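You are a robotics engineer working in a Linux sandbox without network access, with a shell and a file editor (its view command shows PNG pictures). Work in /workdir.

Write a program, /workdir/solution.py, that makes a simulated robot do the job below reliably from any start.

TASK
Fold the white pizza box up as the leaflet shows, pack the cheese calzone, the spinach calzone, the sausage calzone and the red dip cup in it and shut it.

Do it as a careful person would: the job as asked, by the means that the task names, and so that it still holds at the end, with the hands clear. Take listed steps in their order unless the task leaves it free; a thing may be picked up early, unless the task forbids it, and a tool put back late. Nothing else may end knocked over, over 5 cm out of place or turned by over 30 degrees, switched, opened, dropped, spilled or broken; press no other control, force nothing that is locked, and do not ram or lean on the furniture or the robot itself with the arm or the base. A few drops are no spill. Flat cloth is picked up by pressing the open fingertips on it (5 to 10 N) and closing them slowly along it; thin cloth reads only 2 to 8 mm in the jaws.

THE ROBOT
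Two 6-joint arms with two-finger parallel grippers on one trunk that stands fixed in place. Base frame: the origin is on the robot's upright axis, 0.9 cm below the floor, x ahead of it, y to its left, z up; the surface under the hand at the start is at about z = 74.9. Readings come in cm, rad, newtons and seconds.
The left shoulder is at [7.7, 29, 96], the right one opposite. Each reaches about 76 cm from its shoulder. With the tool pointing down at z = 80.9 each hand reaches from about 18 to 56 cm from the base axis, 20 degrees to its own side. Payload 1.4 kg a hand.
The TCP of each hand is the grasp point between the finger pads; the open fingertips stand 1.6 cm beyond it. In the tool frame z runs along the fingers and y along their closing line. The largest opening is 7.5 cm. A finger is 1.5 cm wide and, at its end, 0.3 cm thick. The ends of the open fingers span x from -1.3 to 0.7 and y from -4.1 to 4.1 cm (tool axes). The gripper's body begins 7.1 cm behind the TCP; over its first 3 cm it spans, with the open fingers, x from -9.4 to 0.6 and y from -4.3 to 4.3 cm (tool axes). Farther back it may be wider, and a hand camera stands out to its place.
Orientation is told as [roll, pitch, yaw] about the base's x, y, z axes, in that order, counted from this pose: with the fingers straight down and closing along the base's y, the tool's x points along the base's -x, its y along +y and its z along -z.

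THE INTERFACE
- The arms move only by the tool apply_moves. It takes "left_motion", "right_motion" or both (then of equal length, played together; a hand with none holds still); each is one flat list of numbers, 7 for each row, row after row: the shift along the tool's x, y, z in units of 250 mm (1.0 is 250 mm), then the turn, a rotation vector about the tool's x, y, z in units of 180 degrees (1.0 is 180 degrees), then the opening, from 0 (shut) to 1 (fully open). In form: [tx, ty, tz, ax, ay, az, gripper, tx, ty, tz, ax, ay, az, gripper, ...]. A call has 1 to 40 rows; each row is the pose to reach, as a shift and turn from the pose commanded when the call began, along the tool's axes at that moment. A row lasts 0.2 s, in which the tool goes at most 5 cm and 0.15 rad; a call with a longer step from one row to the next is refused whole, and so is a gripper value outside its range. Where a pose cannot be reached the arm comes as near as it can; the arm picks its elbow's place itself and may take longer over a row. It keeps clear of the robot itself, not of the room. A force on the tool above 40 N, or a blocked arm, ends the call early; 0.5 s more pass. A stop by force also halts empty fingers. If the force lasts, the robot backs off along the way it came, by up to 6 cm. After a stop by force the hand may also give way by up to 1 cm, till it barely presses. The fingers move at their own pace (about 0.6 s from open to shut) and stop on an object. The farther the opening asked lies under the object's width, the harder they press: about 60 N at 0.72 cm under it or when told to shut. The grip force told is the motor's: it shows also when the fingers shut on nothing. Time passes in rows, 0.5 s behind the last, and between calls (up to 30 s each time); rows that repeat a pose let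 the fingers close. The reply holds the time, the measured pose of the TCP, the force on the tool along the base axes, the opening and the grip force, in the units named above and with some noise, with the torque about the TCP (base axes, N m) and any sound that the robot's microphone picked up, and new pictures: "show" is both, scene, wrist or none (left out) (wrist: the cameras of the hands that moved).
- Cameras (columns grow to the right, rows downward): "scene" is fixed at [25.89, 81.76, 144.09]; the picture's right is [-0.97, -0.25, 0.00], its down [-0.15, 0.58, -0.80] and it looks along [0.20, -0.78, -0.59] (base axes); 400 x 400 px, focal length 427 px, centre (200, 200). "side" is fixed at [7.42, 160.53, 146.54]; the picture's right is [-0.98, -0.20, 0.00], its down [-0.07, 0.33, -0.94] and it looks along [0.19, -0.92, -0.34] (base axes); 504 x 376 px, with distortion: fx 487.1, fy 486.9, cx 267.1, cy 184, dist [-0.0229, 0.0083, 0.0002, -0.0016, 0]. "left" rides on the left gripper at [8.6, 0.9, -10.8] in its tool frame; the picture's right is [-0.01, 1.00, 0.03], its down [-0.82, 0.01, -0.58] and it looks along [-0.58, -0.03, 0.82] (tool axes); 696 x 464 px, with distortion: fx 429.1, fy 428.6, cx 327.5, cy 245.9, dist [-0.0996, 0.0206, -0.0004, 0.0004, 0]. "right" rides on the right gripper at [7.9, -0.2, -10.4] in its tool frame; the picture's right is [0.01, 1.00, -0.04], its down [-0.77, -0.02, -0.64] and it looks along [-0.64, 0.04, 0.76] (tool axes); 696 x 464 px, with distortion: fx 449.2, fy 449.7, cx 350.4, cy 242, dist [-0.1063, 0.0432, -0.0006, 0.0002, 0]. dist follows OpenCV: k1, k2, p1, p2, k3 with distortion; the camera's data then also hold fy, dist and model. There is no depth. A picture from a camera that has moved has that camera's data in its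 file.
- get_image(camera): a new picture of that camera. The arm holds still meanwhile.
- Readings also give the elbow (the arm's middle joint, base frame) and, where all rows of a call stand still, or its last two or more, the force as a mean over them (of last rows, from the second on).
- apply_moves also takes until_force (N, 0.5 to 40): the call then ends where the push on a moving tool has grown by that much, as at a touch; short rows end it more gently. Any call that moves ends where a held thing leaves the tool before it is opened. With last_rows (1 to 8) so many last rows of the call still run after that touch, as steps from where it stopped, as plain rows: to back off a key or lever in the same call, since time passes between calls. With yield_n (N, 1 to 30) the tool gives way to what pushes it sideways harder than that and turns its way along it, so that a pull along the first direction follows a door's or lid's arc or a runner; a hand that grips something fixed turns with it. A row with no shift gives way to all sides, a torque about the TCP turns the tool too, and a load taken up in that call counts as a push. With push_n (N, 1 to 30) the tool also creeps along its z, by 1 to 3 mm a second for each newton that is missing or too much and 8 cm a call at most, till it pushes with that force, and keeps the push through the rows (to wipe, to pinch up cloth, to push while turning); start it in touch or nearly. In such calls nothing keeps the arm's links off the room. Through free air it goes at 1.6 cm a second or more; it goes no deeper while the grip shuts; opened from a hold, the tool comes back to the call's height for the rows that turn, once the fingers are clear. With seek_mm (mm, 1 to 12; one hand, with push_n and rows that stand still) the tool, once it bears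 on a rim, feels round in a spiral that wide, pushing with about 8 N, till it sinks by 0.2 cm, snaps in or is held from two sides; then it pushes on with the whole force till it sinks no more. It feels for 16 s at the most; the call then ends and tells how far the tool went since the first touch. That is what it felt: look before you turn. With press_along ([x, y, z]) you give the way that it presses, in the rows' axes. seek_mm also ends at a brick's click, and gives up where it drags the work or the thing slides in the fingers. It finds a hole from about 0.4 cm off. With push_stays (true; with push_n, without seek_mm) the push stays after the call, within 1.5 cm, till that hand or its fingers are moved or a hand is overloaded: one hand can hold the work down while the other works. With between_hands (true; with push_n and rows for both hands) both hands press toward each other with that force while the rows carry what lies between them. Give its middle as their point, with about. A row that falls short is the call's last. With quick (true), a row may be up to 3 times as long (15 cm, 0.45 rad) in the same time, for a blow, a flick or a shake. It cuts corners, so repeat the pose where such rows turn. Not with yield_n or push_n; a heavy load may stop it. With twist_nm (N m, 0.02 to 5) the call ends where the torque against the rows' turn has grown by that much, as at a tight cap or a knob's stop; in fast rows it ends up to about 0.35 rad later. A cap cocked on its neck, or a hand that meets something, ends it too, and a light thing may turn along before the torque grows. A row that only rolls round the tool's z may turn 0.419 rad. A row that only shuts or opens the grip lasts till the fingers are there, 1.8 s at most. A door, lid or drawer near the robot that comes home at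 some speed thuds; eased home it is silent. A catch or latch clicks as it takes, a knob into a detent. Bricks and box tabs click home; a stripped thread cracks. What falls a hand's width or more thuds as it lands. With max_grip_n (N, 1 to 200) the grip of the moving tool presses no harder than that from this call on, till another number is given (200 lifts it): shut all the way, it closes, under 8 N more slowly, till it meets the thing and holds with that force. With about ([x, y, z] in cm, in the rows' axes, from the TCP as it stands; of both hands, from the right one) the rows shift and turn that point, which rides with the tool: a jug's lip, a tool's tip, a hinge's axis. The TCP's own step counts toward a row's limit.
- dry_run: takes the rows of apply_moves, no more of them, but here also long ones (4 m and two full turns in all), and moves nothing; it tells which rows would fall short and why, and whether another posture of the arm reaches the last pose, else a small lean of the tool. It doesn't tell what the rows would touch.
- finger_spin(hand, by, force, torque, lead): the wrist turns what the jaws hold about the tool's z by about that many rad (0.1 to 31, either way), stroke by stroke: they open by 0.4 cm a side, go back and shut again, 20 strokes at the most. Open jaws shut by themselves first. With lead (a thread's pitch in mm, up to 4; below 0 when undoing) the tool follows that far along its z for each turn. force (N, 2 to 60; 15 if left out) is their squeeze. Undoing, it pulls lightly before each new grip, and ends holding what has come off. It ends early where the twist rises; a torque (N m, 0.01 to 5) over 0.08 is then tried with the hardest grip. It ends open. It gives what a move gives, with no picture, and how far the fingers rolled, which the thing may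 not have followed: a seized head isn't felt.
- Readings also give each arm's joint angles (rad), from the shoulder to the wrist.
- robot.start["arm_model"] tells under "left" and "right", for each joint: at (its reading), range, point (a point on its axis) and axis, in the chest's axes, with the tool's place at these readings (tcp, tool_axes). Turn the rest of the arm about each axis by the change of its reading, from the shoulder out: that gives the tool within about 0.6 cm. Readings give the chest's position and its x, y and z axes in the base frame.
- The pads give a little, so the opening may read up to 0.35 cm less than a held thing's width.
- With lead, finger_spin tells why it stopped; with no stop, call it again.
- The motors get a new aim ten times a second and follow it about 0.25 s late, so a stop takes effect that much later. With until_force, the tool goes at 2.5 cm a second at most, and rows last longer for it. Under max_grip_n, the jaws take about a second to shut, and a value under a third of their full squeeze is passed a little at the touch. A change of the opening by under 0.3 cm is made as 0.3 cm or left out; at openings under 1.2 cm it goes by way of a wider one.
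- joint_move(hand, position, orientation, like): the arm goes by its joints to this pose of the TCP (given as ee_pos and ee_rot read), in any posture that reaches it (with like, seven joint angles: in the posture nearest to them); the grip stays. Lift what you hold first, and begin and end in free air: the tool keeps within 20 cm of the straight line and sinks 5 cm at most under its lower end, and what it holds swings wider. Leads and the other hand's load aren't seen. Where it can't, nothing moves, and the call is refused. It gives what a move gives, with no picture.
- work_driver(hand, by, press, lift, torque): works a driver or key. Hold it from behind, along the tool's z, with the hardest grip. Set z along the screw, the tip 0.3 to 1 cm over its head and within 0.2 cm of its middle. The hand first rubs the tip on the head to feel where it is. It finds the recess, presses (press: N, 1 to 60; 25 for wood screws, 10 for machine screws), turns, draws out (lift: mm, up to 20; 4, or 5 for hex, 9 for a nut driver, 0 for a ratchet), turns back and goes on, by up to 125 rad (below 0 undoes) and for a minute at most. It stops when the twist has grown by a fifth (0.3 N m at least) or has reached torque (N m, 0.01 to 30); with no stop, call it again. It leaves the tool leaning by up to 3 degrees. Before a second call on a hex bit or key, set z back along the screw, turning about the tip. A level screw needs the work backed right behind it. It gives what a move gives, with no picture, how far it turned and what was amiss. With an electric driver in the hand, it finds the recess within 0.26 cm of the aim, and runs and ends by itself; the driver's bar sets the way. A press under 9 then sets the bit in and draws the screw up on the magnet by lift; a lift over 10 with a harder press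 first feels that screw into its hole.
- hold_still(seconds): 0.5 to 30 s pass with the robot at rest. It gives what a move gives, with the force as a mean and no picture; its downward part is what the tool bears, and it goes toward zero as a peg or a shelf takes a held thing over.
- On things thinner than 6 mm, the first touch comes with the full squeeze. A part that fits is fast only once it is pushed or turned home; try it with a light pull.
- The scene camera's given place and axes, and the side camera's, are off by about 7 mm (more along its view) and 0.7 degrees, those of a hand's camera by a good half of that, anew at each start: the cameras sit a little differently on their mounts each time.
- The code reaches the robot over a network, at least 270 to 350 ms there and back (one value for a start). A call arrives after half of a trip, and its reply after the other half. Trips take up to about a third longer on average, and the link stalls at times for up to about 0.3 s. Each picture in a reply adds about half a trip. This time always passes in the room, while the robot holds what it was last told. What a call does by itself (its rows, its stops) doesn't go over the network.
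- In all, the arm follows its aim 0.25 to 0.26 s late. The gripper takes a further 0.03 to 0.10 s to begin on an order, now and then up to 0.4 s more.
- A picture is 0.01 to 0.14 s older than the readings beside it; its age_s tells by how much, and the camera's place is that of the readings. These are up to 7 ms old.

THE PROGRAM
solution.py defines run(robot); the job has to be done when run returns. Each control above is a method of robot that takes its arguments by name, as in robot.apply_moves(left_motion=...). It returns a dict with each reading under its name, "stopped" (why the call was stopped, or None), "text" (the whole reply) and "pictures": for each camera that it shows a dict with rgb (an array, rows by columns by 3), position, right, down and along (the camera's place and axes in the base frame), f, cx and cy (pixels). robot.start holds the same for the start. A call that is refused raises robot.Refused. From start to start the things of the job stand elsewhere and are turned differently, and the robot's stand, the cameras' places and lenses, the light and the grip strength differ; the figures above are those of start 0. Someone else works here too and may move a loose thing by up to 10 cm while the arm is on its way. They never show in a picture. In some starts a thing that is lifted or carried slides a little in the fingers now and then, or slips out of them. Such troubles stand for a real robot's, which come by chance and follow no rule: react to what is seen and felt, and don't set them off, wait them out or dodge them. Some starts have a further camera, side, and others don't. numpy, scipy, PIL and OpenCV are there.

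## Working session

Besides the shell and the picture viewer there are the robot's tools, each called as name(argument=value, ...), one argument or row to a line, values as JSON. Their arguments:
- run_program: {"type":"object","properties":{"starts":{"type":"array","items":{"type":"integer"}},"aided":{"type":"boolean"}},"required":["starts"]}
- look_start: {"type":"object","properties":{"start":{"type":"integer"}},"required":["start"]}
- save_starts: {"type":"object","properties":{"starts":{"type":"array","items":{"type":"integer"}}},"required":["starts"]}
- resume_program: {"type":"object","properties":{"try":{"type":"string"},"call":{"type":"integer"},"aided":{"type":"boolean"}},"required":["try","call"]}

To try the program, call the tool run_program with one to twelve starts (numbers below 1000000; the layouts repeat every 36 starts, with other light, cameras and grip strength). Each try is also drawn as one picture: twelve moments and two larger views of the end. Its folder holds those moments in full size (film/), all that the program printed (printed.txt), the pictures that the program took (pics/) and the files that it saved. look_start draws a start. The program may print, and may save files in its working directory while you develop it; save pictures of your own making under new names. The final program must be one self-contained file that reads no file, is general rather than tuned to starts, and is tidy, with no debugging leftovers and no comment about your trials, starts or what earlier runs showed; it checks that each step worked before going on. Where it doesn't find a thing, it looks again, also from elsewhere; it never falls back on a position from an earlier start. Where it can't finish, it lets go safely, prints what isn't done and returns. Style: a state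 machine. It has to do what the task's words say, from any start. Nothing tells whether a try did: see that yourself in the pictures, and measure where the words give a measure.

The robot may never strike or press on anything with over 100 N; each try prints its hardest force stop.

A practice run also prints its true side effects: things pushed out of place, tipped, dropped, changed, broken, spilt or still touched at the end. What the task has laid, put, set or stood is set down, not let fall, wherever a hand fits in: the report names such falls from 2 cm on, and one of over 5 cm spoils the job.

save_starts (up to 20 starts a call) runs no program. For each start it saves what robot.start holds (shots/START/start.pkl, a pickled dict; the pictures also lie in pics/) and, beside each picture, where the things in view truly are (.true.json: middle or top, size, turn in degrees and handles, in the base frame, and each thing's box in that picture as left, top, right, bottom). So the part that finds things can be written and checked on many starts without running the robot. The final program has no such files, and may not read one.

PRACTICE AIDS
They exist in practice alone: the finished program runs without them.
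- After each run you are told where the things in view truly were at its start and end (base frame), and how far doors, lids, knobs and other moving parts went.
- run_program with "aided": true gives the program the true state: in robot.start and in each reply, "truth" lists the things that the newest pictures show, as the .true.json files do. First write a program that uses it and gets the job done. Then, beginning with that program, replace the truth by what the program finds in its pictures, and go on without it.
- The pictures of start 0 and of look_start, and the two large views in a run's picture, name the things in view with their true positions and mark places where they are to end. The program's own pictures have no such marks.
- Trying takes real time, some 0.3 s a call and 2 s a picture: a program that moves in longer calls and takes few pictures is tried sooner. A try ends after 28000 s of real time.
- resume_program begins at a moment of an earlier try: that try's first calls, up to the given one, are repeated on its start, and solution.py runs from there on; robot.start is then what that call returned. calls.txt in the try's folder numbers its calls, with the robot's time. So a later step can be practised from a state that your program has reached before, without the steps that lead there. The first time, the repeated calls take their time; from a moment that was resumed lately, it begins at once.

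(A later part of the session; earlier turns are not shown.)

run_program(
  starts=[389,390,392,394,395,361,366,368,376,381,387,391],
  aided=true,
)

```text
start 389: the program ran to its end; ended at 2051 s after 654 calls; force stops 1, the hardest at 64 N; side effects: none; picture: runs/092_start389/film.png
truly, at the start (base frame, cm): white pizza box middle [45.3, 1.0, 74.0], turned 174.0 degrees; cheese calzone middle [46.8, 27.3, 74.9], turned -25.0 degrees; white pizza box inside top [45.3, 0.8, 74.1], turned 174.0 degrees; spinach calzone middle [67.3, 27.2, 74.9], turned -26.0 degrees; sausage calzone middle [58.1, -41.2, 74.9], turned 1.0 degrees; red dip cup middle [43.9, -43.1, 75.1], turned 96.0 degrees; white pizza box right back ear middle [31.2, -10.8, 74.0], turned to 0.0 degrees (shut 90.0, open 0.0); white pizza box back wall middle [43.9, -12.3, 74.0], turned to -0.0 degrees (shut 90.0, open 0.0); white pizza box right lid wing middle [30.7, -24.1, 74.0], turned to 0.0 degrees (shut 90.0, open 0.0); white pizza box lid middle [42.5, -25.0, 74.0], turned to 0.0 degrees (shut 90.0, open 0.0); white pizza box right side middle [32.6, 2.3, 74.0], turned to 0.0 degrees (shut 90.0, open 0.0); white pizza box right front ear middle [34.0, 15.5, 74.0], turned to -0.0 degrees (shut 90.0, open 0.0); white pizza box left back ear middle [56.6, -13.6, 74.0], turned to 0.0 degrees (shut 90.0, open 0.0); white pizza box left lid wing middle [54.2, -26.7, 74.0], turned to 0.0 degrees (shut 90.0, open 0.0); white pizza box lid flap middle [41.2, -37.3, 74.0], turned to 0.0 degrees (shut 90.0, open 0.0); white pizza box front wall middle [46.8, 14.2, 74.0], turned to -0.0 degrees (shut 90.0, open 0.0)
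truly, at the end (base frame, cm): white pizza box middle [46.8, 14.8, 74.0], turned 174.0 degrees; cheese calzone middle [42.5, 9.8, 75.2], turned -4.0 degrees; white pizza box inside top [46.7, 14.7, 74.1], turned 174.0 degrees; spinach calzone middle [42.3, 19.5, 75.2], turned -95.0 degrees; sausage calzone middle [51.5, 11.8, 75.2], turned 84.0 degrees; red dip cup middle [52.4, 20.3, 75.4], turned 147.0 degrees; white pizza box right front ear middle [40.7, 25.9, 76.7], turned to 89.6 degrees (shut 90.0, open 0.0); white pizza box wall top middle [47.9, 25.1, 79.4], turned to 80.4 degrees (shut 90.0, open 0.0); white pizza box front wall middle [47.9, 25.5, 76.7], turned to 89.5 degrees (shut 90.0, open 0.0); white pizza box inner wall middle [47.8, 24.7, 76.8], turned to 98.7 degrees (shut 90.0, open 0.0); white pizza box lid flap middle [47.8, 24.3, 77.1], turned to 87.5 degrees (shut 90.0, open 0.0); white pizza box right side middle [36.6, 15.9, 76.7], turned to 89.6 degrees (shut 90.0, open 0.0); white pizza box right lid wing middle [37.1, 15.5, 77.2], turned to 89.4 degrees (shut 90.0, open 0.0); white pizza box lid middle [46.7, 14.1, 79.3], turned to 92.3 degrees (shut 90.0, open 0.0); white pizza box left front ear middle [55.1, 24.3, 76.7], turned to 89.6 degrees (shut 90.0, open 0.0); white pizza box right back ear middle [38.4, 5.3, 76.7], turned to 89.5 degrees (shut 90.0, open 0.0)
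truly, parts that move: white pizza box right back ear turns from 90 (shut) to 0 (open) degrees: 0 at the start, -18 to 169.1 on the way, 89.5 at the end; white pizza box back wall turns from 90 (shut) to 0 (open) degrees: -0 at the start, -0.2 to 90.5 on the way, 87.6 at the end; white pizza box right lid wing turns from 90 (shut) to 0 (open) degrees: 0 at the start, 0 to 168.7 on the way, 89.4 at the end; white pizza box lid turns from 90 (shut) to 0 (open) degrees: 0 at the start, -3.7 to 94.1 on the way, 92.3 at the end; white pizza box right side turns from 90 (shut) to 0 (open) degrees: 0 at the start, -0.1 to 142.8 on the way, 89.6 at the end; white pizza box right front ear turns from 90 (shut) to 0 (open) degrees: -0 at the start, -18 to 143.4 on the way, 89.6 at the end; white pizza box left back ear turns from 90 (shut) to 0 (open) degrees: 0 at the start, -11.1 to 172 on the way, 89.5 at the end; white pizza box left lid wing turns from 90 (shut) to 0 (open) degrees: 0 at the start, 0 to 172 on the way, 97.8 at the end
[654] END CHECK faults 1 cpu 218

start 390: the program ran to its end; ended at 2213 s after 587 calls; force stops 0; side effects: none; picture: runs/092_start390/film.png
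truly, at the start (base frame, cm): white pizza box middle [47.2, 19.0, 74.2], turned 160.0 degrees; cheese calzone middle [47.0, 53.4, 75.1], turned -11.0 degrees; white pizza box inside top [47.2, 18.9, 74.3], turned 160.0 degrees; spinach calzone middle [74.5, 46.0, 75.1], turned 108.0 degrees; sausage calzone middle [50.1, -34.3, 75.1], turned 84.0 degrees; red dip cup middle [57.4, -11.9, 75.3], turned 47.0 degrees; white pizza box right side middle [35.2, 23.4, 74.2], turned to 0.0 degrees (shut 90.0, open 0.0); white pizza box right front ear middle [39.6, 35.8, 74.2], turned to 0.0 degrees (shut 90.0, open 0.0); white pizza box right back ear middle [30.7, 10.9, 74.2], turned to 0.0 degrees (shut 90.0, open 0.0); white pizza box front wall middle [51.7, 31.6, 74.2], turned to -0.0 degrees (shut 90.0, open 0.0); white pizza box wall top middle [52.7, 34.4, 74.2], turned to -0.0 degrees (shut 90.0, open 0.0); white pizza box back wall middle [42.7, 6.5, 74.2], turned to -0.0 degrees (shut 90.0, open 0.0); white pizza box lid flap middle [34.3, -17.2, 74.2], turned to 0.0 degrees (shut 90.0, open 0.0); white pizza box inner wall middle [53.7, 37.2, 74.2], turned to -0.0 degrees (shut 90.0, open 0.0); white pizza box left side middle [59.3, 14.7, 74.2], turned to 0.0 degrees (shut 90.0, open 0.0); white pizza box right lid wing middle [27.2, -1.9, 74.2], turned to 0.0 degrees (shut 90.0, open 0.0)
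truly, at the end (base frame, cm): white pizza box middle [47.0, 27.0, 74.2], turned 169.0 degrees; cheese calzone middle [47.0, 53.4, 75.1], turned -11.0 degrees; white pizza box inside top [47.0, 26.8, 74.3], turned 169.0 degrees; spinach calzone middle [74.5, 46.0, 75.1], turned 108.0 degrees; sausage calzone middle [50.1, -34.3, 75.1], turned 84.0 degrees; red dip cup middle [57.4, -11.9, 75.3], turned 47.0 degrees; white pizza box right front ear middle [41.8, 38.5, 76.9], turned to 89.6 degrees (shut 90.0, open 0.0); white pizza box right side middle [37.0, 28.9, 76.8], turned to 88.7 degrees (shut 90.0, open 0.0); white pizza box wall top middle [49.0, 37.2, 79.5], turned to 80.9 degrees (shut 90.0, open 0.0); white pizza box inner wall middle [48.9, 36.8, 77.0], turned to 98.2 degrees (shut 90.0, open 0.0); white pizza box front wall middle [49.0, 37.5, 76.8], turned to 89.5 degrees (shut 90.0, open 0.0); white pizza box right back ear middle [37.9, 18.2, 76.9], turned to 89.1 degrees (shut 90.0, open 0.0); white pizza box left front ear middle [56.1, 35.8, 76.9], turned to 89.6 degrees (shut 90.0, open 0.0); white pizza box left side middle [57.1, 25.1, 76.8], turned to 88.8 degrees (shut 90.0, open 0.0); white pizza box back wall middle [44.5, 13.9, 74.2], turned to 0.0 degrees (shut 90.0, open 0.0); white pizza box lid flap middle [39.8, -10.8, 74.2], turned to 0.1 degrees (shut 90.0, open 0.0)
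truly, parts that move: white pizza box right side turns from 90 (shut) to 0 (open) degrees: 0 at the start, 0 to 144.2 on the way, 88.7 at the end; white pizza box right front ear turns from 90 (shut) to 0 (open) degrees: 0 at the start, -21.5 to 154.7 on the way, 89.6 at the end; white pizza box right back ear turns from 90 (shut) to 0 (open) degrees: 0 at the start, -21.5 to 170.3 on the way, 89.1 at the end; white pizza box front wall turns from 90 (shut) to 0 (open) degrees: -0 at the start, -6.9 to 90.9 on the way, 89.5 at the end; white pizza box wall top turns from 90 (shut) to 0 (open) degrees: -0 at the start, -0.5 to 81.2 on the way, 80.9 at the end; white pizza box back wall turns from 90 (shut) to 0 (open) degrees: -0 at the start, -0.5 to 1.5 on the way, 0 at the end; white pizza box lid flap turns from 90 (shut) to 0 (open) degrees: 0 at the start, 0 to 0.1 on the way, 0.1 at the end; white pizza box inner wall turns from 90 (shut) to 0 (open) degrees: -0 at the start, -0 to 126.2 on the way, 98.2 at the end
Not done: fold the lid's wings and flap, pack the food, look the packed box over, shut the lid, check the shut box. Last trouble: it did not work in several tries.
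[587] END FLAPS faults 0 cpu 343

start 392: the program ran to its end; ended at 2525 s after 798 calls; force stops 1, the hardest at 40 N; side effects: none; picture: runs/092_start392/film.png
truly, at the start (base frame, cm): white pizza box middle [42.4, -8.6, 73.4], turned -173.0 degrees; cheese calzone middle [74.1, 15.5, 74.3], turned -101.0 degrees; white pizza box inside top [42.4, -8.8, 73.5], turned -173.0 degrees; spinach calzone middle [43.1, -61.0, 74.3], turned 81.0 degrees; sausage calzone middle [43.6, 25.1, 74.3], turned -7.0 degrees; red dip cup middle [26.1, -40.1, 74.5], turned -7.0 degrees; white pizza box right front ear middle [28.0, 3.0, 73.4], turned to -0.0 degrees (shut 90.0, open 0.0); white pizza box right back ear middle [31.3, -23.3, 73.4], turned to 0.0 degrees (shut 90.0, open 0.0); white pizza box front wall middle [40.7, 4.6, 73.4], turned to -0.0 degrees (shut 90.0, open 0.0); white pizza box wall top middle [40.4, 7.6, 73.4], turned to -0.0 degrees (shut 90.0, open 0.0); white pizza box inner wall middle [40.0, 10.5, 73.4], turned to 0.0 degrees (shut 90.0, open 0.0); white pizza box right side middle [29.6, -10.1, 73.4], turned to 0.0 degrees (shut 90.0, open 0.0); white pizza box right lid wing middle [33.8, -36.3, 73.4], turned to 0.0 degrees (shut 90.0, open 0.0); white pizza box back wall middle [44.0, -21.8, 73.4], turned to -0.0 degrees (shut 90.0, open 0.0); white pizza box lid middle [45.5, -34.5, 73.4], turned to 0.0 degrees (shut 90.0, open 0.0); white pizza box left front ear middle [53.5, 6.1, 73.4], turned to -0.0 degrees (shut 90.0, open 0.0)
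truly, at the end (base frame, cm): white pizza box middle [46.5, 15.3, 73.4], turned 180.0 degrees; cheese calzone middle [49.3, 20.3, 74.6], turned 3.0 degrees; white pizza box inside top [46.5, 15.2, 73.5], turned 180.0 degrees; spinach calzone middle [43.3, 10.1, 74.6], turned 179.0 degrees; sausage calzone middle [41.2, 18.8, 74.6], turned 95.0 degrees; red dip cup middle [51.8, 9.3, 74.8], turned -159.0 degrees; white pizza box wall top middle [46.5, 25.7, 78.7], turned to 81.5 degrees (shut 90.0, open 0.0); white pizza box front wall middle [46.5, 26.0, 76.0], turned to 89.5 degrees (shut 90.0, open 0.0); white pizza box inner wall middle [46.5, 25.3, 76.2], turned to 97.6 degrees (shut 90.0, open 0.0); white pizza box lid flap middle [46.5, 24.9, 75.8], turned to 86.5 degrees (shut 90.0, open 0.0); white pizza box right side middle [36.3, 15.4, 76.0], turned to 89.6 degrees (shut 90.0, open 0.0); white pizza box right lid wing middle [36.7, 15.0, 76.2], turned to 89.6 degrees (shut 90.0, open 0.0); white pizza box left front ear middle [53.7, 25.6, 76.1], turned to 89.6 degrees (shut 90.0, open 0.0); white pizza box lid middle [46.5, 14.7, 78.4], turned to 93.5 degrees (shut 90.0, open 0.0); filling hopper middle [45.0, -79.8, 76.5], turned 64.0 degrees
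truly, parts that move: white pizza box right front ear turns from 90 (shut) to 0 (open) degrees: -0 at the start, -17.5 to 151.3 on the way, 89.6 at the end; white pizza box right back ear turns from 90 (shut) to 0 (open) degrees: 0 at the start, -17.5 to 167.5 on the way, 90.5 at the end; white pizza box front wall turns from 90 (shut) to 0 (open) degrees: -0 at the start, -8.3 to 91.1 on the way, 89.5 at the end; white pizza box wall top turns from 90 (shut) to 0 (open) degrees: -0 at the start, -0.5 to 81.9 on the way, 81.5 at the end; white pizza box inner wall turns from 90 (shut) to 0 (open) degrees: 0 at the start, 0 to 124.4 on the way, 97.6 at the end; white pizza box right side turns from 90 (shut) to 0 (open) degrees: 0 at the start, 0 to 142.7 on the way, 89.6 at the end; white pizza box right lid wing turns from 90 (shut) to 0 (open) degrees: 0 at the start, 0 to 172 on the way, 89.6 at the end; white pizza box back wall turns from 90 (shut) to 0 (open) degrees: -0 at the start, -0.2 to 90.6 on the way, 88.3 at the end
[798] END CHECK faults 3 cpu 303

start 394: the program ran to its end; ended at 2342 s after 720 calls; force stops 1, the hardest at 55 N; side effects: none; picture: runs/092_start394/film.png
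truly, at the start (base frame, cm): white pizza box middle [39.4, 1.6, 74.2], turned 135.0 degrees; cheese calzone middle [51.9, -46.7, 75.1], turned -125.0 degrees; white pizza box inside top [39.2, 1.5, 74.4], turned 135.0 degrees; spinach calzone middle [63.8, 32.5, 75.1], turned 82.0 degrees; sausage calzone middle [34.7, 33.8, 75.1], turned 112.0 degrees; red dip cup middle [32.5, -42.9, 75.4], turned 46.0 degrees; white pizza box left back ear middle [39.0, -16.9, 74.2], turned to 0.0 degrees (shut 90.0, open 0.0); white pizza box back wall middle [29.9, -7.8, 74.2], turned to -0.0 degrees (shut 90.0, open 0.0); white pizza box left lid wing middle [29.0, -25.5, 74.2], turned to 0.0 degrees (shut 90.0, open 0.0); white pizza box right side middle [30.3, 10.6, 74.2], turned to 0.0 degrees (shut 90.0, open 0.0); white pizza box lid middle [20.9, -16.9, 74.2], turned to 0.0 degrees (shut 90.0, open 0.0); white pizza box left side middle [48.4, -7.5, 74.2], turned to 0.0 degrees (shut 90.0, open 0.0); white pizza box right front ear middle [39.7, 20.0, 74.2], turned to 0.0 degrees (shut 90.0, open 0.0); white pizza box right back ear middle [20.9, 1.3, 74.2], turned to 0.0 degrees (shut 90.0, open 0.0); white pizza box front wall middle [48.8, 11.0, 74.2], turned to -0.0 degrees (shut 90.0, open 0.0); white pizza box right lid wing middle [12.3, -8.8, 74.2], turned to 0.0 degrees (shut 90.0, open 0.0)
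truly, at the end (base frame, cm): white pizza box middle [40.6, 14.8, 74.2], turned -168.0 degrees; cheese calzone middle [34.8, 17.9, 75.4], turned 98.0 degrees; white pizza box inside top [40.7, 14.7, 74.4], turned -168.0 degrees; spinach calzone middle [42.4, 20.5, 75.4], turned 12.0 degrees; sausage calzone middle [46.1, 12.9, 75.4], turned 103.0 degrees; red dip cup middle [36.8, 7.9, 75.7], turned -152.0 degrees; white pizza box wall top middle [38.5, 25.0, 79.6], turned to 80.1 degrees (shut 90.0, open 0.0); white pizza box right front ear middle [31.4, 23.4, 76.9], turned to 89.6 degrees (shut 90.0, open 0.0); white pizza box front wall middle [38.4, 25.3, 76.9], turned to 89.6 degrees (shut 90.0, open 0.0); white pizza box inner wall middle [38.6, 24.6, 77.0], turned to 99.1 degrees (shut 90.0, open 0.0); white pizza box left front ear middle [45.6, 26.5, 76.9], turned to 89.6 degrees (shut 90.0, open 0.0); white pizza box right side middle [30.7, 12.7, 76.9], turned to 89.5 degrees (shut 90.0, open 0.0); white pizza box lid middle [40.7, 14.3, 79.2], turned to 92.5 degrees (shut 90.0, open 0.0); white pizza box right lid wing middle [31.2, 12.6, 77.1], turned to 90.6 degrees (shut 90.0, open 0.0); filling hopper middle [43.6, -73.5, 77.3], turned 96.0 degrees; white pizza box left lid wing middle [49.9, 16.5, 77.1], turned to 98.6 degrees (shut 90.0, open 0.0)
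truly, parts that move: white pizza box left back ear turns from 90 (shut) to 0 (open) degrees: 0 at the start, -24.9 to 167.4 on the way, 89.6 at the end; white pizza box back wall turns from 90 (shut) to 0 (open) degrees: -0 at the start, -0.3 to 90.5 on the way, 89.3 at the end; white pizza box left lid wing turns from 90 (shut) to 0 (open) degrees: 0 at the start, 0 to 172 on the way, 98.6 at the end; white pizza box right side turns from 90 (shut) to 0 (open) degrees: 0 at the start, 0 to 142 on the way, 89.5 at the end; white pizza box lid turns from 90 (shut) to 0 (open) degrees: 0 at the start, -3.5 to 92.5 on the way, 92.5 at the end; white pizza box left side turns from 90 (shut) to 0 (open) degrees: 0 at the start, 0 to 145.4 on the way, 89.5 at the end; white pizza box right front ear turns from 90 (shut) to 0 (open) degrees: 0 at the start, -15.3 to 149.3 on the way, 89.6 at the end; white pizza box right back ear turns from 90 (shut) to 0 (open) degrees: 0 at the start, -15.2 to 168.4 on the way, 89.6 at the end
[720] END CHECK faults 5 cpu 273

start 395: the program ran to its end; ended at 2214 s after 684 calls; force stops 0; side effects: none; picture: runs/092_start395/film.png
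truly, at the start (base frame, cm): white pizza box middle [51.0, 15.6, 74.6], turned 176.0 degrees; cheese calzone middle [45.9, 46.6, 75.4], turned 45.0 degrees; white pizza box inside top [51.0, 15.4, 74.7], turned 176.0 degrees; spinach calzone middle [70.9, 42.2, 75.4], turned 133.0 degrees; sausage calzone middle [42.7, -33.0, 75.4], turned -145.0 degrees; red dip cup middle [52.8, -47.5, 75.7], turned 81.0 degrees; white pizza box right side middle [38.2, 16.5, 74.6], turned to 0.0 degrees (shut 90.0, open 0.0); white pizza box right front ear middle [39.2, 29.7, 74.6], turned to -0.0 degrees (shut 90.0, open 0.0); white pizza box right lid wing middle [37.4, -10.0, 74.6], turned to 0.0 degrees (shut 90.0, open 0.0); white pizza box right back ear middle [37.3, 3.3, 74.6], turned to 0.0 degrees (shut 90.0, open 0.0); white pizza box front wall middle [51.9, 28.9, 74.6], turned to -0.0 degrees (shut 90.0, open 0.0); white pizza box wall top middle [52.1, 31.9, 74.6], turned to -0.0 degrees (shut 90.0, open 0.0); white pizza box inner wall middle [52.3, 34.8, 74.6], turned to 0.0 degrees (shut 90.0, open 0.0); white pizza box back wall middle [50.1, 2.3, 74.6], turned to -0.0 degrees (shut 90.0, open 0.0); white pizza box lid middle [49.2, -10.5, 74.6], turned to 0.0 degrees (shut 90.0, open 0.0); white pizza box left side middle [63.8, 14.7, 74.6], turned to 0.0 degrees (shut 90.0, open 0.0)
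truly, at the end (base frame, cm): white pizza box middle [43.0, 8.0, 74.6], turned 179.0 degrees; cheese calzone middle [39.4, 2.4, 75.7], turned -1.0 degrees; white pizza box inside top [43.0, 7.8, 74.7], turned 179.0 degrees; spinach calzone middle [47.9, 4.6, 75.7], turned 89.0 degrees; sausage calzone middle [38.2, 11.3, 75.7], turned -91.0 degrees; red dip cup middle [48.6, 15.6, 77.1], turned -162.0 degrees; white pizza box right front ear middle [35.9, 18.4, 77.3], turned to 89.6 degrees (shut 90.0, open 0.0); white pizza box wall top middle [43.1, 18.3, 80.0], turned to 71.9 degrees (shut 90.0, open 0.0); white pizza box front wall middle [43.1, 18.7, 77.2], turned to 89.8 degrees (shut 90.0, open 0.0); white pizza box lid flap middle [43.1, 17.5, 78.4], turned to 89.1 degrees (shut 90.0, open 0.0); white pizza box inner wall middle [43.1, 18.0, 77.5], turned to 107.0 degrees (shut 90.0, open 0.0); white pizza box left front ear middle [50.4, 18.3, 77.3], turned to 89.6 degrees (shut 90.0, open 0.0); white pizza box right lid wing middle [33.3, 7.8, 78.1], turned to 89.1 degrees (shut 90.0, open 0.0); white pizza box right side middle [32.9, 8.1, 77.2], turned to 89.2 degrees (shut 90.0, open 0.0); white pizza box lid middle [43.0, 7.3, 80.2], turned to 90.3 degrees (shut 90.0, open 0.0)
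truly, parts that move: white pizza box right side turns from 90 (shut) to 0 (open) degrees: 0 at the start, 0 to 143.7 on the way, 89.2 at the end; white pizza box right front ear turns from 90 (shut) to 0 (open) degrees: -0 at the start, -20.3 to 158.2 on the way, 89.6 at the end; white pizza box right lid wing turns from 90 (shut) to 0 (open) degrees: 0 at the start, 0 to 159.4 on the way, 89.1 at the end; white pizza box right back ear turns from 90 (shut) to 0 (open) degrees: 0 at the start, -20.3 to 168.9 on the way, 89.4 at the end; white pizza box front wall turns from 90 (shut) to 0 (open) degrees: -0 at the start, -0.1 to 91.2 on the way, 89.8 at the end; white pizza box wall top turns from 90 (shut) to 0 (open) degrees: -0 at the start, -0 to 80.8 on the way, 71.9 at the end; white pizza box inner wall turns from 90 (shut) to 0 (open) degrees: 0 at the start, 0 to 125.1 on the way, 107 at the end; white pizza box back wall turns from 90 (shut) to 0 (open) degrees: -0 at the start, -0.2 to 90.5 on the way, 87.5 at the end
[684] END CHECK faults 0 cpu 249

start 361: the program ran to its end; ended at 1808 s after 570 calls; force stops 0; side effects: none; picture: runs/092_start361/film.png
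truly, at the start (base frame, cm): white pizza box middle [44.6, 11.2, 73.4], turned 159.0 degrees; cheese calzone middle [59.7, -37.8, 74.3], turned -35.0 degrees; white pizza box inside top [44.6, 11.1, 73.6], turned 159.0 degrees; spinach calzone middle [69.2, 30.2, 74.3], turned 45.0 degrees; sausage calzone middle [31.9, 38.5, 74.3], turned 71.0 degrees; red dip cup middle [30.1, -39.9, 74.6], turned -95.0 degrees; white pizza box right side middle [32.6, 15.8, 73.4], turned to 0.0 degrees (shut 90.0, open 0.0); white pizza box right front ear middle [37.3, 28.2, 73.4], turned to -0.0 degrees (shut 90.0, open 0.0); white pizza box front wall middle [49.3, 23.7, 73.4], turned to -0.0 degrees (shut 90.0, open 0.0); white pizza box right back ear middle [28.0, 3.4, 73.4], turned to 0.0 degrees (shut 90.0, open 0.0); white pizza box wall top middle [50.4, 26.5, 73.4], turned to -0.0 degrees (shut 90.0, open 0.0); white pizza box inner wall middle [51.4, 29.3, 73.4], turned to 0.0 degrees (shut 90.0, open 0.0); white pizza box back wall middle [39.9, -1.2, 73.4], turned to -0.0 degrees (shut 90.0, open 0.0); filling hopper middle [50.7, -71.6, 76.5], turned 84.0 degrees; white pizza box left side middle [56.6, 6.7, 73.4], turned to 0.0 degrees (shut 90.0, open 0.0); white pizza box lid flap middle [31.1, -24.8, 73.4], turned to 0.0 degrees (shut 90.0, open 0.0)
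truly, at the end (base frame, cm): white pizza box middle [42.8, 11.3, 73.4], turned 179.0 degrees; cheese calzone middle [38.0, 15.0, 74.6], turned 87.0 degrees; white pizza box inside top [42.8, 11.1, 73.6], turned 179.0 degrees; spinach calzone middle [45.8, 16.1, 74.6], turned 2.0 degrees; sausage calzone middle [38.8, 6.3, 74.6], turned -1.0 degrees; red dip cup middle [48.0, 5.3, 74.9], turned 144.0 degrees; white pizza box right front ear middle [35.7, 21.8, 76.1], turned to 89.6 degrees (shut 90.0, open 0.0); white pizza box wall top middle [43.0, 21.7, 78.8], turned to 81.7 degrees (shut 90.0, open 0.0); white pizza box front wall middle [43.0, 22.0, 76.1], turned to 89.5 degrees (shut 90.0, open 0.0); white pizza box inner wall middle [43.0, 21.3, 76.2], turned to 97.5 degrees (shut 90.0, open 0.0); white pizza box lid flap middle [43.0, 20.8, 75.9], turned to 86.3 degrees (shut 90.0, open 0.0); white pizza box left front ear middle [50.2, 21.5, 76.1], turned to 89.6 degrees (shut 90.0, open 0.0); white pizza box right side middle [32.6, 11.5, 76.1], turned to 89.6 degrees (shut 90.0, open 0.0); white pizza box right lid wing middle [33.0, 11.2, 76.3], turned to 89.5 degrees (shut 90.0, open 0.0); white pizza box lid middle [42.7, 10.7, 78.4], turned to 93.6 degrees (shut 90.0, open 0.0); filling hopper middle [50.7, -71.6, 76.5], turned 84.0 degrees
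truly, parts that move: white pizza box right side turns from 90 (shut) to 0 (open) degrees: 0 at the start, 0 to 144.3 on the way, 89.6 at the end; white pizza box right front ear turns from 90 (shut) to 0 (open) degrees: -0 at the start, -22.1 to 167.3 on the way, 89.6 at the end; white pizza box front wall turns from 90 (shut) to 0 (open) degrees: -0 at the start, -11.5 to 91.6 on the way, 89.5 at the end; white pizza box right back ear turns from 90 (shut) to 0 (open) degrees: 0 at the start, -22.1 to 170.6 on the way, 89.8 at the end; white pizza box wall top turns from 90 (shut) to 0 (open) degrees: -0 at the start, -0 to 81.9 on the way, 81.7 at the end; white pizza box inner wall turns from 90 (shut) to 0 (open) degrees: 0 at the start, 0 to 123.6 on the way, 97.5 at the end; white pizza box back wall turns from 90 (shut) to 0 (open) degrees: -0 at the start, -0.2 to 90.5 on the way, 88.2 at the end; white pizza box left side turns from 90 (shut) to 0 (open) degrees: 0 at the start, 0 to 143.1 on the way, 89.6 at the end
[570] END CHECK faults 1 cpu 202

start 366: the program ran to its end; ended at 686 s after 165 calls; force stops 0; side effects: calzone meat on the floor; calzone meat was dropped, not set down; sausage calzone was let fall 74 cm into its place; picture: runs/092_start366/film.png
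truly, at the start (base frame, cm): white pizza box middle [43.3, -10.7, 73.7], turned 155.0 degrees; cheese calzone middle [39.5, 21.7, 74.5], turned 51.0 degrees; white pizza box inside top [43.2, -10.9, 73.8], turned 155.0 degrees; spinach calzone middle [45.3, -64.2, 74.5], turned 74.0 degrees; sausage calzone middle [55.2, 15.6, 74.5], turned -79.0 degrees; red dip cup middle [25.7, -58.2, 74.8], turned 47.0 degrees; white pizza box right side middle [31.6, -5.4, 73.7], turned to 0.0 degrees (shut 90.0, open 0.0); white pizza box right front ear middle [37.1, 6.7, 73.7], turned to -0.0 degrees (shut 90.0, open 0.0); white pizza box right lid wing middle [21.5, -29.9, 73.7], turned to 0.0 degrees (shut 90.0, open 0.0); white pizza box lid middle [32.4, -34.5, 73.7], turned to 0.0 degrees (shut 90.0, open 0.0); white pizza box back wall middle [37.7, -22.8, 73.7], turned to -0.0 degrees (shut 90.0, open 0.0); white pizza box right back ear middle [26.1, -17.4, 73.7], turned to 0.0 degrees (shut 90.0, open 0.0); white pizza box front wall middle [48.8, 1.4, 73.7], turned to -0.0 degrees (shut 90.0, open 0.0); white pizza box wall top middle [50.1, 4.1, 73.7], turned to -0.0 degrees (shut 90.0, open 0.0); white pizza box left lid wing middle [43.0, -39.7, 73.7], turned to 0.0 degrees (shut 90.0, open 0.0); white pizza box inner wall middle [51.3, 6.8, 73.7], turned to 0.0 degrees (shut 90.0, open 0.0)
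truly, at the end (base frame, cm): white pizza box middle [43.8, -11.2, 73.7], turned 155.0 degrees; cheese calzone middle [39.5, 21.7, 74.5], turned 51.0 degrees; white pizza box inside top [43.7, -11.3, 73.8], turned 155.0 degrees; spinach calzone middle [45.3, -64.2, 74.5], turned 74.0 degrees; sausage calzone middle [45.2, 41.8, 0.5], turned -30.0 degrees; red dip cup middle [25.7, -58.2, 74.8], turned 47.0 degrees; white pizza box lid flap middle [27.3, -45.9, 73.7], turned to 0.0 degrees (shut 90.0, open 0.0); white pizza box lid middle [32.6, -34.8, 73.7], turned to 0.0 degrees (shut 90.0, open 0.0); white pizza box right lid wing middle [21.7, -30.0, 73.7], turned to 0.0 degrees (shut 90.0, open 0.0); white pizza box left lid wing middle [43.1, -40.2, 73.7], turned to 0.0 degrees (shut 90.0, open 0.0); white pizza box right back ear middle [28.2, -18.4, 76.3], turned to -10.1 degrees (shut 90.0, open 0.0); white pizza box back wall middle [38.0, -23.2, 73.7], turned to -0.0 degrees (shut 90.0, open 0.0); white pizza box left back ear middle [49.6, -28.6, 73.7], turned to 0.0 degrees (shut 90.0, open 0.0); white pizza box right side middle [34.4, -6.7, 76.3], turned to 84.3 degrees (shut 90.0, open 0.0); white pizza box right front ear middle [39.6, 5.4, 76.3], turned to -10.1 degrees (shut 90.0, open 0.0)
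truly, parts that move: white pizza box right side turns from 90 (shut) to 0 (open) degrees: 0 at the start, 0 to 145.8 on the way, 84.3 at the end; white pizza box right front ear turns from 90 (shut) to 0 (open) degrees: -0 at the start, -26.1 to -0 on the way, -10.1 at the end; white pizza box right lid wing turns from 90 (shut) to 0 (open) degrees: 0 at the start, 0 to 0 on the way, 0 at the end; white pizza box lid turns from 90 (shut) to 0 (open) degrees: 0 at the start, 0 to 0 on the way, 0 at the end; white pizza box back wall turns from 90 (shut) to 0 (open) degrees: -0 at the start, -0 to -0 on the way, -0 at the end; white pizza box right back ear turns from 90 (shut) to 0 (open) degrees: 0 at the start, -26 to 0.1 on the way, -10.1 at the end; white pizza box front wall turns from 90 (shut) to 0 (open) degrees: -0 at the start, -0 to -0 on the way, 0 at the end; white pizza box wall top turns from 90 (shut) to 0 (open) degrees: -0 at the start, -0 to -0 on the way, -0 at the end
Not done: fold the sides up, fold the ears in, roll the front wall over the ears, fold the lid's wings and flap, pack the food, look the packed box over, shut the lid, check the shut box. Last trouble: it did not work in several tries.
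[165] END SIDES faults 0 cpu 39

start 368: the program ran to its end; ended at 1914 s after 601 calls; force stops 0; side effects: none; picture: runs/092_start368/film.png
truly, at the start (base frame, cm): white pizza box middle [29.1, 5.8, 75.0], turned 176.0 degrees; cheese calzone middle [23.6, 37.2, 75.8], turned 95.0 degrees; white pizza box inside top [29.1, 5.6, 75.1], turned 176.0 degrees; spinach calzone middle [40.3, -55.7, 75.8], turned 40.0 degrees; sausage calzone middle [60.9, 15.9, 75.8], turned -48.0 degrees; red dip cup middle [15.9, -52.3, 76.1], turned -179.0 degrees; white pizza box right side middle [16.3, 6.7, 75.0], turned to 0.0 degrees (shut 90.0, open 0.0); white pizza box front wall middle [30.0, 19.1, 75.0], turned to -0.0 degrees (shut 90.0, open 0.0); white pizza box wall top middle [30.2, 22.1, 75.0], turned to -0.0 degrees (shut 90.0, open 0.0); white pizza box right front ear middle [17.3, 19.9, 75.0], turned to -0.0 degrees (shut 90.0, open 0.0); white pizza box lid middle [27.3, -20.3, 75.0], turned to 0.0 degrees (shut 90.0, open 0.0); white pizza box back wall middle [28.2, -7.5, 75.0], turned to -0.0 degrees (shut 90.0, open 0.0); white pizza box left side middle [41.9, 4.9, 75.0], turned to 0.0 degrees (shut 90.0, open 0.0); white pizza box left lid wing middle [39.1, -21.5, 75.0], turned to 0.0 degrees (shut 90.0, open 0.0); white pizza box lid flap middle [26.5, -32.6, 75.0], turned to 0.0 degrees (shut 90.0, open 0.0); white pizza box inner wall middle [30.4, 25.0, 75.0], turned to 0.0 degrees (shut 90.0, open 0.0)
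truly, at the end (base frame, cm): white pizza box middle [43.0, 16.0, 75.0], turned 177.0 degrees; cheese calzone middle [23.6, 37.2, 75.8], turned 95.0 degrees; white pizza box inside top [43.0, 15.9, 75.1], turned 177.0 degrees; spinach calzone middle [39.2, 10.6, 76.1], turned -4.0 degrees; sausage calzone middle [38.3, 19.5, 76.1], turned -95.0 degrees; red dip cup middle [47.7, 10.2, 76.4], turned -95.0 degrees; white pizza box right front ear middle [36.3, 26.7, 77.7], turned to 89.6 degrees (shut 90.0, open 0.0); white pizza box wall top middle [43.5, 26.4, 80.3], turned to 80.6 degrees (shut 90.0, open 0.0); white pizza box front wall middle [43.5, 26.7, 77.6], turned to 89.5 degrees (shut 90.0, open 0.0); white pizza box inner wall middle [43.5, 26.0, 77.8], turned to 98.5 degrees (shut 90.0, open 0.0); white pizza box lid flap middle [41.2, -20.7, 77.1], turned to 76.0 degrees (shut 90.0, open 0.0); white pizza box right side middle [32.8, 16.5, 77.6], turned to 88.7 degrees (shut 90.0, open 0.0); white pizza box left front ear middle [50.8, 26.0, 77.7], turned to 89.6 degrees (shut 90.0, open 0.0); white pizza box right lid wing middle [32.1, -10.0, 77.1], turned to 92.5 degrees (shut 90.0, open 0.0); filling hopper middle [37.1, -79.7, 78.1], turned 82.0 degrees; white pizza box left side middle [53.2, 15.5, 77.6], turned to 88.8 degrees (shut 90.0, open 0.0)
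truly, parts that move: white pizza box right side turns from 90 (shut) to 0 (open) degrees: 0 at the start, 0 to 143.3 on the way, 88.7 at the end; white pizza box front wall turns from 90 (shut) to 0 (open) degrees: -0 at the start, -9.6 to 91.4 on the way, 89.5 at the end; white pizza box wall top turns from 90 (shut) to 0 (open) degrees: -0 at the start, -0.3 to 81.7 on the way, 80.6 at the end; white pizza box right front ear turns from 90 (shut) to 0 (open) degrees: -0 at the start, -19.3 to 164 on the way, 89.6 at the end; white pizza box lid turns from 90 (shut) to 0 (open) degrees: 0 at the start, 0 to 0.3 on the way, -0 at the end; white pizza box back wall turns from 90 (shut) to 0 (open) degrees: -0 at the start, -0.3 to 2.1 on the way, 0 at the end; white pizza box left side turns from 90 (shut) to 0 (open) degrees: 0 at the start, 0 to 139.9 on the way, 88.8 at the end; white pizza box left lid wing turns from 90 (shut) to 0 (open) degrees: 0 at the start, 0 to 172 on the way, 96.9 at the end
[601] END PACK faults 9 cpu 230

start 376: the program ran to its end; ended at 1999 s after 613 calls; force stops 0; side effects: none; picture: runs/092_start376/film.png
truly, at the start (base frame, cm): white pizza box middle [37.2, 24.8, 75.0], turned -155.0 degrees; cheese calzone middle [43.7, 60.2, 75.9], turned -10.0 degrees; white pizza box inside top [37.3, 24.6, 75.2], turned -155.0 degrees; spinach calzone middle [20.3, 53.2, 75.9], turned 77.0 degrees; sausage calzone middle [50.4, -25.7, 75.9], turned -153.0 degrees; red dip cup middle [40.4, -31.3, 76.2], turned -75.0 degrees; white pizza box wall top middle [30.4, 39.6, 75.0], turned to -0.0 degrees (shut 90.0, open 0.0); white pizza box front wall middle [31.7, 36.9, 75.0], turned to -0.0 degrees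 (shut 90.0, open 0.0); white pizza box inner wall middle [29.2, 42.2, 75.0], turned to 0.0 degrees (shut 90.0, open 0.0); white pizza box right front ear middle [20.1, 31.4, 75.0], turned to -0.0 degrees (shut 90.0, open 0.0); white pizza box left front ear middle [43.3, 42.1, 75.0], turned to -0.0 degrees (shut 90.0, open 0.0); white pizza box right side middle [25.6, 19.4, 75.0], turned to 0.0 degrees (shut 90.0, open 0.0); white pizza box left side middle [48.9, 30.1, 75.0], turned to 0.0 degrees (shut 90.0, open 0.0); white pizza box back wall middle [42.8, 12.6, 75.0], turned to -0.0 degrees (shut 90.0, open 0.0); white pizza box right back ear middle [31.2, 7.4, 75.0], turned to 0.0 degrees (shut 90.0, open 0.0); white pizza box right lid wing middle [37.6, -4.2, 75.0], turned to 0.0 degrees (shut 90.0, open 0.0)
truly, at the end (base frame, cm): white pizza box middle [40.5, 7.4, 75.0], turned 178.0 degrees; cheese calzone middle [35.8, 10.8, 76.2], turned -92.0 degrees; white pizza box inside top [40.5, 7.2, 75.2], turned 178.0 degrees; spinach calzone middle [45.6, 3.5, 76.2], turned 88.0 degrees; sausage calzone middle [43.7, 12.5, 76.2], turned 1.0 degrees; red dip cup middle [35.1, 1.0, 76.5], turned -48.0 degrees; white pizza box right front ear middle [33.7, 18.0, 77.7], turned to 89.6 degrees (shut 90.0, open 0.0); white pizza box wall top middle [41.0, 17.7, 80.4], turned to 81.8 degrees (shut 90.0, open 0.0); white pizza box front wall middle [41.0, 18.0, 77.7], turned to 89.5 degrees (shut 90.0, open 0.0); white pizza box inner wall middle [40.9, 17.3, 77.8], turned to 97.3 degrees (shut 90.0, open 0.0); white pizza box lid flap middle [40.9, 16.9, 77.4], turned to 86.0 degrees (shut 90.0, open 0.0); white pizza box left front ear middle [48.2, 17.4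, 77.7], turned to 89.6 degrees (shut 90.0, open 0.0); white pizza box right side middle [30.4, 7.7, 77.7], turned to 89.6 degrees (shut 90.0, open 0.0); white pizza box right lid wing middle [30.9, 7.3, 77.9], turned to 90.5 degrees (shut 90.0, open 0.0); white pizza box lid middle [40.5, 6.7, 80.0], turned to 93.9 degrees (shut 90.0, open 0.0)
truly, parts that move: white pizza box wall top turns from 90 (shut) to 0 (open) degrees: -0 at the start, -0 to 82.3 on the way, 81.8 at the end; white pizza box front wall turns from 90 (shut) to 0 (open) degrees: -0 at the start, -10.9 to 91 on the way, 89.5 at the end; white pizza box inner wall turns from 90 (shut) to 0 (open) degrees: 0 at the start, 0 to 125.5 on the way, 97.3 at the end; white pizza box right front ear turns from 90 (shut) to 0 (open) degrees: -0 at the start, -17.9 to 167.9 on the way, 89.6 at the end; white pizza box left front ear turns from 90 (shut) to 0 (open) degrees: -0 at the start, -11.5 to 152.4 on the way, 89.6 at the end; white pizza box right side turns from 90 (shut) to 0 (open) degrees: 0 at the start, 0 to 142.8 on the way, 89.6 at the end; white pizza box left side turns from 90 (shut) to 0 (open) degrees: 0 at the start, 0 to 140.2 on the way, 89.6 at the end; white pizza box back wall turns from 90 (shut) to 0 (open) degrees: -0 at the start, -0.6 to 90.5 on the way, 88 at the end
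[613] END CHECK faults 0 cpu 234

start 381: the program ran to its end; ended at 2346 s after 727 calls; force stops 0; side effects: none; picture: runs/092_start381/film.png
truly, at the start (base frame, cm): white pizza box middle [49.9, 4.8, 74.5], turned 153.0 degrees; cheese calzone middle [71.8, 36.2, 75.4], turned -106.0 degrees; white pizza box inside top [49.8, 4.6, 74.7], turned 153.0 degrees; spinach calzone middle [31.7, -42.6, 75.4], turned 174.0 degrees; sausage calzone middle [46.0, 39.8, 75.4], turned -56.0 degrees; red dip cup middle [57.3, -47.8, 75.7], turned 101.0 degrees; white pizza box lid middle [37.9, -18.5, 74.5], turned to 0.0 degrees (shut 90.0, open 0.0); white pizza box right side middle [38.5, 10.6, 74.5], turned to 0.0 degrees (shut 90.0, open 0.0); white pizza box right lid wing middle [27.3, -13.4, 74.5], turned to 0.0 degrees (shut 90.0, open 0.0); white pizza box right front ear middle [44.6, 22.4, 74.5], turned to -0.0 degrees (shut 90.0, open 0.0); white pizza box lid flap middle [32.3, -29.4, 74.5], turned to 0.0 degrees (shut 90.0, open 0.0); white pizza box back wall middle [43.8, -7.1, 74.5], turned to -0.0 degrees (shut 90.0, open 0.0); white pizza box left lid wing middle [48.3, -24.2, 74.5], turned to 0.0 degrees (shut 90.0, open 0.0); white pizza box right back ear middle [32.5, -1.1, 74.5], turned to 0.0 degrees (shut 90.0, open 0.0); white pizza box left back ear middle [55.2, -12.9, 74.5], turned to 0.0 degrees (shut 90.0, open 0.0); white pizza box front wall middle [56.0, 16.6, 74.5], turned to -0.0 degrees (shut 90.0, open 0.0)
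truly, at the end (base frame, cm): white pizza box middle [39.1, 4.6, 74.5], turned 178.0 degrees; cheese calzone middle [42.1, 9.8, 75.7], turned 178.0 degrees; white pizza box inside top [39.1, 4.4, 74.7], turned 178.0 degrees; spinach calzone middle [34.4, 8.6, 75.7], turned -91.0 degrees; sausage calzone middle [35.6, -0.4, 75.7], turned -2.0 degrees; red dip cup middle [43.8, -0.8, 76.0], turned 154.0 degrees; white pizza box right front ear middle [32.3, 15.2, 77.2], turned to 89.6 degrees (shut 90.0, open 0.0); white pizza box wall top middle [39.5, 15.0, 79.9], turned to 81.9 degrees (shut 90.0, open 0.0); white pizza box front wall middle [39.5, 15.3, 77.2], turned to 89.5 degrees (shut 90.0, open 0.0); white pizza box inner wall middle [39.5, 14.6, 77.3], turned to 97.2 degrees (shut 90.0, open 0.0); white pizza box lid flap middle [39.5, 14.1, 77.0], turned to 86.3 degrees (shut 90.0, open 0.0); white pizza box left front ear middle [46.7, 14.7, 77.2], turned to 89.6 degrees (shut 90.0, open 0.0); white pizza box right back ear middle [31.5, -5.5, 77.2], turned to 89.5 degrees (shut 90.0, open 0.0); white pizza box right side middle [28.9, 5.0, 77.2], turned to 89.6 degrees (shut 90.0, open 0.0); white pizza box back wall middle [38.7, -6.1, 77.2], turned to 88.2 degrees (shut 90.0, open 0.0); white pizza box right lid wing middle [29.4, 4.6, 77.4], turned to 89.8 degrees (shut 90.0, open 0.0)
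truly, parts that move: white pizza box lid turns from 90 (shut) to 0 (open) degrees: 0 at the start, -3.7 to 93.6 on the way, 93.6 at the end; white pizza box right side turns from 90 (shut) to 0 (open) degrees: 0 at the start, 0 to 146.8 on the way, 89.6 at the end; white pizza box right lid wing turns from 90 (shut) to 0 (open) degrees: 0 at the start, 0 to 172 on the way, 89.8 at the end; white pizza box right front ear turns from 90 (shut) to 0 (open) degrees: -0 at the start, -27.9 to 148.4 on the way, 89.6 at the end; white pizza box lid flap turns from 90 (shut) to 0 (open) degrees: 0 at the start, -0.1 to 122.5 on the way, 86.3 at the end; white pizza box back wall turns from 90 (shut) to 0 (open) degrees: -0 at the start, -0.3 to 90.5 on the way, 88.2 at the end; white pizza box left lid wing turns from 90 (shut) to 0 (open) degrees: 0 at the start, 0 to 172 on the way, 93.6 at the end; white pizza box right back ear turns from 90 (shut) to 0 (open) degrees: 0 at the start, -27.9 to 163.9 on the way, 89.5 at the end
[727] END CHECK faults 1 cpu 266

start 387: the program ran to its end; ended at 2205 s after 723 calls; force stops 1, the hardest at 43 N; side effects: none; picture: runs/092_start387/film.png
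truly, at the start (base frame, cm): white pizza box middle [46.2, 2.9, 74.7], turned 33.0 degrees; cheese calzone middle [74.2, 37.8, 75.6], turned -131.0 degrees; white pizza box inside top [46.1, 3.1, 74.8], turned 33.0 degrees; spinach calzone middle [55.2, -37.7, 75.6], turned -88.0 degrees; sausage calzone middle [44.4, 44.4, 75.6], turned 161.0 degrees; red dip cup middle [37.9, -24.6, 75.8], turned 19.0 degrees; white pizza box left side middle [35.5, -4.0, 74.7], turned to 0.0 degrees (shut 90.0, open 0.0); white pizza box left front ear middle [42.7, -15.2, 74.7], turned to 0.0 degrees (shut 90.0, open 0.0); white pizza box left back ear middle [28.3, 7.1, 74.7], turned to 0.0 degrees (shut 90.0, open 0.0); white pizza box back wall middle [39.0, 14.1, 74.7], turned to -0.0 degrees (shut 90.0, open 0.0); white pizza box left lid wing middle [21.9, 18.7, 74.7], turned to 0.0 degrees (shut 90.0, open 0.0); white pizza box lid middle [32.0, 24.9, 74.7], turned to 0.0 degrees (shut 90.0, open 0.0); white pizza box front wall middle [53.5, -8.3, 74.7], turned to -0.0 degrees (shut 90.0, open 0.0); white pizza box wall top middle [55.1, -10.8, 74.7], turned to -0.0 degrees (shut 90.0, open 0.0); white pizza box inner wall middle [56.7, -13.2, 74.7], turned to -0.0 degrees (shut 90.0, open 0.0); white pizza box right back ear middle [49.7, 21.0, 74.7], turned to 0.0 degrees (shut 90.0, open 0.0)
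truly, at the end (base frame, cm): white pizza box middle [40.5, -4.4, 74.7], turned 1.0 degrees; cheese calzone middle [36.9, -9.5, 75.9], turned 1.0 degrees; white pizza box inside top [40.5, -4.2, 74.8], turned 1.0 degrees; spinach calzone middle [42.8, 1.2, 75.9], turned 2.0 degrees; sausage calzone middle [45.7, -8.1, 75.9], turned 92.0 degrees; red dip cup middle [34.9, 1.7, 76.1], turned 20.0 degrees; white pizza box left front ear middle [33.5, -14.9, 77.4], turned to 89.6 degrees (shut 90.0, open 0.0); white pizza box wall top middle [40.8, -14.7, 80.0], turned to 81.6 degrees (shut 90.0, open 0.0); white pizza box front wall middle [40.8, -15.1, 77.4], turned to 89.5 degrees (shut 90.0, open 0.0); white pizza box lid flap middle [40.7, -13.9, 78.9], turned to 89.6 degrees (shut 90.0, open 0.0); white pizza box inner wall middle [40.8, -14.4, 77.5], turned to 97.5 degrees (shut 90.0, open 0.0); white pizza box right front ear middle [48.0, -14.6, 77.4], turned to 89.6 degrees (shut 90.0, open 0.0); white pizza box left back ear middle [33.0, 5.8, 77.4], turned to 89.4 degrees (shut 90.0, open 0.0); filling hopper middle [62.4, -60.5, 77.8], turned 52.0 degrees; white pizza box left lid wing middle [30.8, -4.4, 78.5], turned to 90.2 degrees (shut 90.0, open 0.0); white pizza box left side middle [30.3, -4.6, 77.4], turned to 89.6 degrees (shut 90.0, open 0.0)
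truly, parts that move: white pizza box left side turns from 90 (shut) to 0 (open) degrees: 0 at the start, 0 to 145.2 on the way, 89.6 at the end; white pizza box left front ear turns from 90 (shut) to 0 (open) degrees: 0 at the start, -24.5 to 143.5 on the way, 89.6 at the end; white pizza box left back ear turns from 90 (shut) to 0 (open) degrees: 0 at the start, -24.5 to 162.3 on the way, 89.4 at the end; white pizza box back wall turns from 90 (shut) to 0 (open) degrees: -0 at the start, -0.5 to 90.5 on the way, 87.4 at the end; white pizza box left lid wing turns from 90 (shut) to 0 (open) degrees: 0 at the start, 0 to 172 on the way, 90.2 at the end; white pizza box lid turns from 90 (shut) to 0 (open) degrees: 0 at the start, -3.6 to 93 on the way, 89.3 at the end; white pizza box front wall turns from 90 (shut) to 0 (open) degrees: -0 at the start, -3.6 to 91.1 on the way, 89.5 at the end; white pizza box wall top turns from 90 (shut) to 0 (open) degrees: -0 at the start, -0.4 to 81.9 on the way, 81.6 at the end
[723] END CHECK faults 1 cpu 228

start 391: the program ran to its end; ended at 2307 s after 708 calls; force stops 0; side effects: none; picture: runs/092_start391/film.png
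truly, at the start (base frame, cm): white pizza box middle [43.9, -0.5, 74.9], turned 177.0 degrees; cheese calzone middle [25.8, 35.8, 75.8], turned -81.0 degrees; white pizza box inside top [43.8, -0.7, 75.0], turned 177.0 degrees; spinach calzone middle [65.2, -23.2, 75.8], turned 101.0 degrees; sausage calzone middle [50.8, 43.4, 75.8], turned -128.0 degrees; red dip cup middle [62.9, -49.6, 76.0], turned -151.0 degrees; white pizza box right front ear middle [31.6, 13.3, 74.9], turned to -0.0 degrees (shut 90.0, open 0.0); white pizza box lid flap middle [42.2, -39.0, 74.9], turned to 0.0 degrees (shut 90.0, open 0.0); white pizza box right side middle [31.1, 0.0, 74.9], turned to 0.0 degrees (shut 90.0, open 0.0); white pizza box right lid wing middle [30.9, -26.5, 74.9], turned to 0.0 degrees (shut 90.0, open 0.0); white pizza box front wall middle [44.4, 12.8, 74.9], turned to -0.0 degrees (shut 90.0, open 0.0); white pizza box wall top middle [44.6, 15.8, 74.9], turned to -0.0 degrees (shut 90.0, open 0.0); white pizza box inner wall middle [44.7, 18.7, 74.9], turned to 0.0 degrees (shut 90.0, open 0.0); white pizza box lid middle [42.7, -26.6, 74.9], turned to 0.0 degrees (shut 90.0, open 0.0); white pizza box right back ear middle [30.5, -13.2, 74.9], turned to 0.0 degrees (shut 90.0, open 0.0); white pizza box left lid wing middle [54.5, -27.5, 74.9], turned to 0.0 degrees (shut 90.0, open 0.0)
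truly, at the end (base frame, cm): white pizza box middle [47.0, 15.8, 74.9], turned 175.0 degrees; cheese calzone middle [43.2, 10.6, 76.1], turned 175.0 degrees; white pizza box inside top [47.0, 15.7, 75.0], turned 175.0 degrees; spinach calzone middle [42.2, 19.3, 76.1], turned -97.0 degrees; sausage calzone middle [51.6, 12.4, 76.1], turned 86.0 degrees; red dip cup middle [52.8, 21.0, 76.3], turned 79.0 degrees; white pizza box right front ear middle [40.7, 26.8, 77.6], turned to 89.6 degrees (shut 90.0, open 0.0); white pizza box wall top middle [47.9, 26.2, 80.3], turned to 79.6 degrees (shut 90.0, open 0.0); white pizza box front wall middle [47.9, 26.5, 77.6], turned to 89.6 degrees (shut 90.0, open 0.0); white pizza box inner wall middle [47.9, 25.8, 77.7], turned to 99.5 degrees (shut 90.0, open 0.0); white pizza box lid flap middle [47.8, 25.3, 77.3], turned to 86.2 degrees (shut 90.0, open 0.0); white pizza box right side middle [36.9, 16.7, 77.6], turned to 89.6 degrees (shut 90.0, open 0.0); white pizza box right lid wing middle [37.3, 16.3, 77.7], turned to 89.3 degrees (shut 90.0, open 0.0); white pizza box left front ear middle [55.1, 25.6, 77.6], turned to 89.6 degrees (shut 90.0, open 0.0); white pizza box lid middle [47.0, 15.2, 79.9], turned to 93.7 degrees (shut 90.0, open 0.0); white pizza box right back ear middle [39.0, 6.1, 77.6], turned to 89.5 degrees (shut 90.0, open 0.0)
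truly, parts that move: white pizza box right front ear turns from 90 (shut) to 0 (open) degrees: -0 at the start, -21 to 156.7 on the way, 89.6 at the end; white pizza box lid flap turns from 90 (shut) to 0 (open) degrees: 0 at the start, 0 to 143.9 on the way, 86.2 at the end; white pizza box right side turns from 90 (shut) to 0 (open) degrees: 0 at the start, 0 to 143.9 on the way, 89.6 at the end; white pizza box right lid wing turns from 90 (shut) to 0 (open) degrees: 0 at the start, 0 to 162.1 on the way, 89.3 at the end; white pizza box front wall turns from 90 (shut) to 0 (open) degrees: -0 at the start, -7.2 to 91.1 on the way, 89.6 at the end; white pizza box wall top turns from 90 (shut) to 0 (open) degrees: -0 at the start, -0.4 to 80.2 on the way, 79.6 at the end; white pizza box inner wall turns from 90 (shut) to 0 (open) degrees: 0 at the start, -0.1 to 125.3 on the way, 99.5 at the end; white pizza box lid turns from 90 (shut) to 0 (open) degrees: 0 at the start, -3.7 to 93.7 on the way, 93.7 at the end
[708] END CHECK faults 0 cpu 288
```

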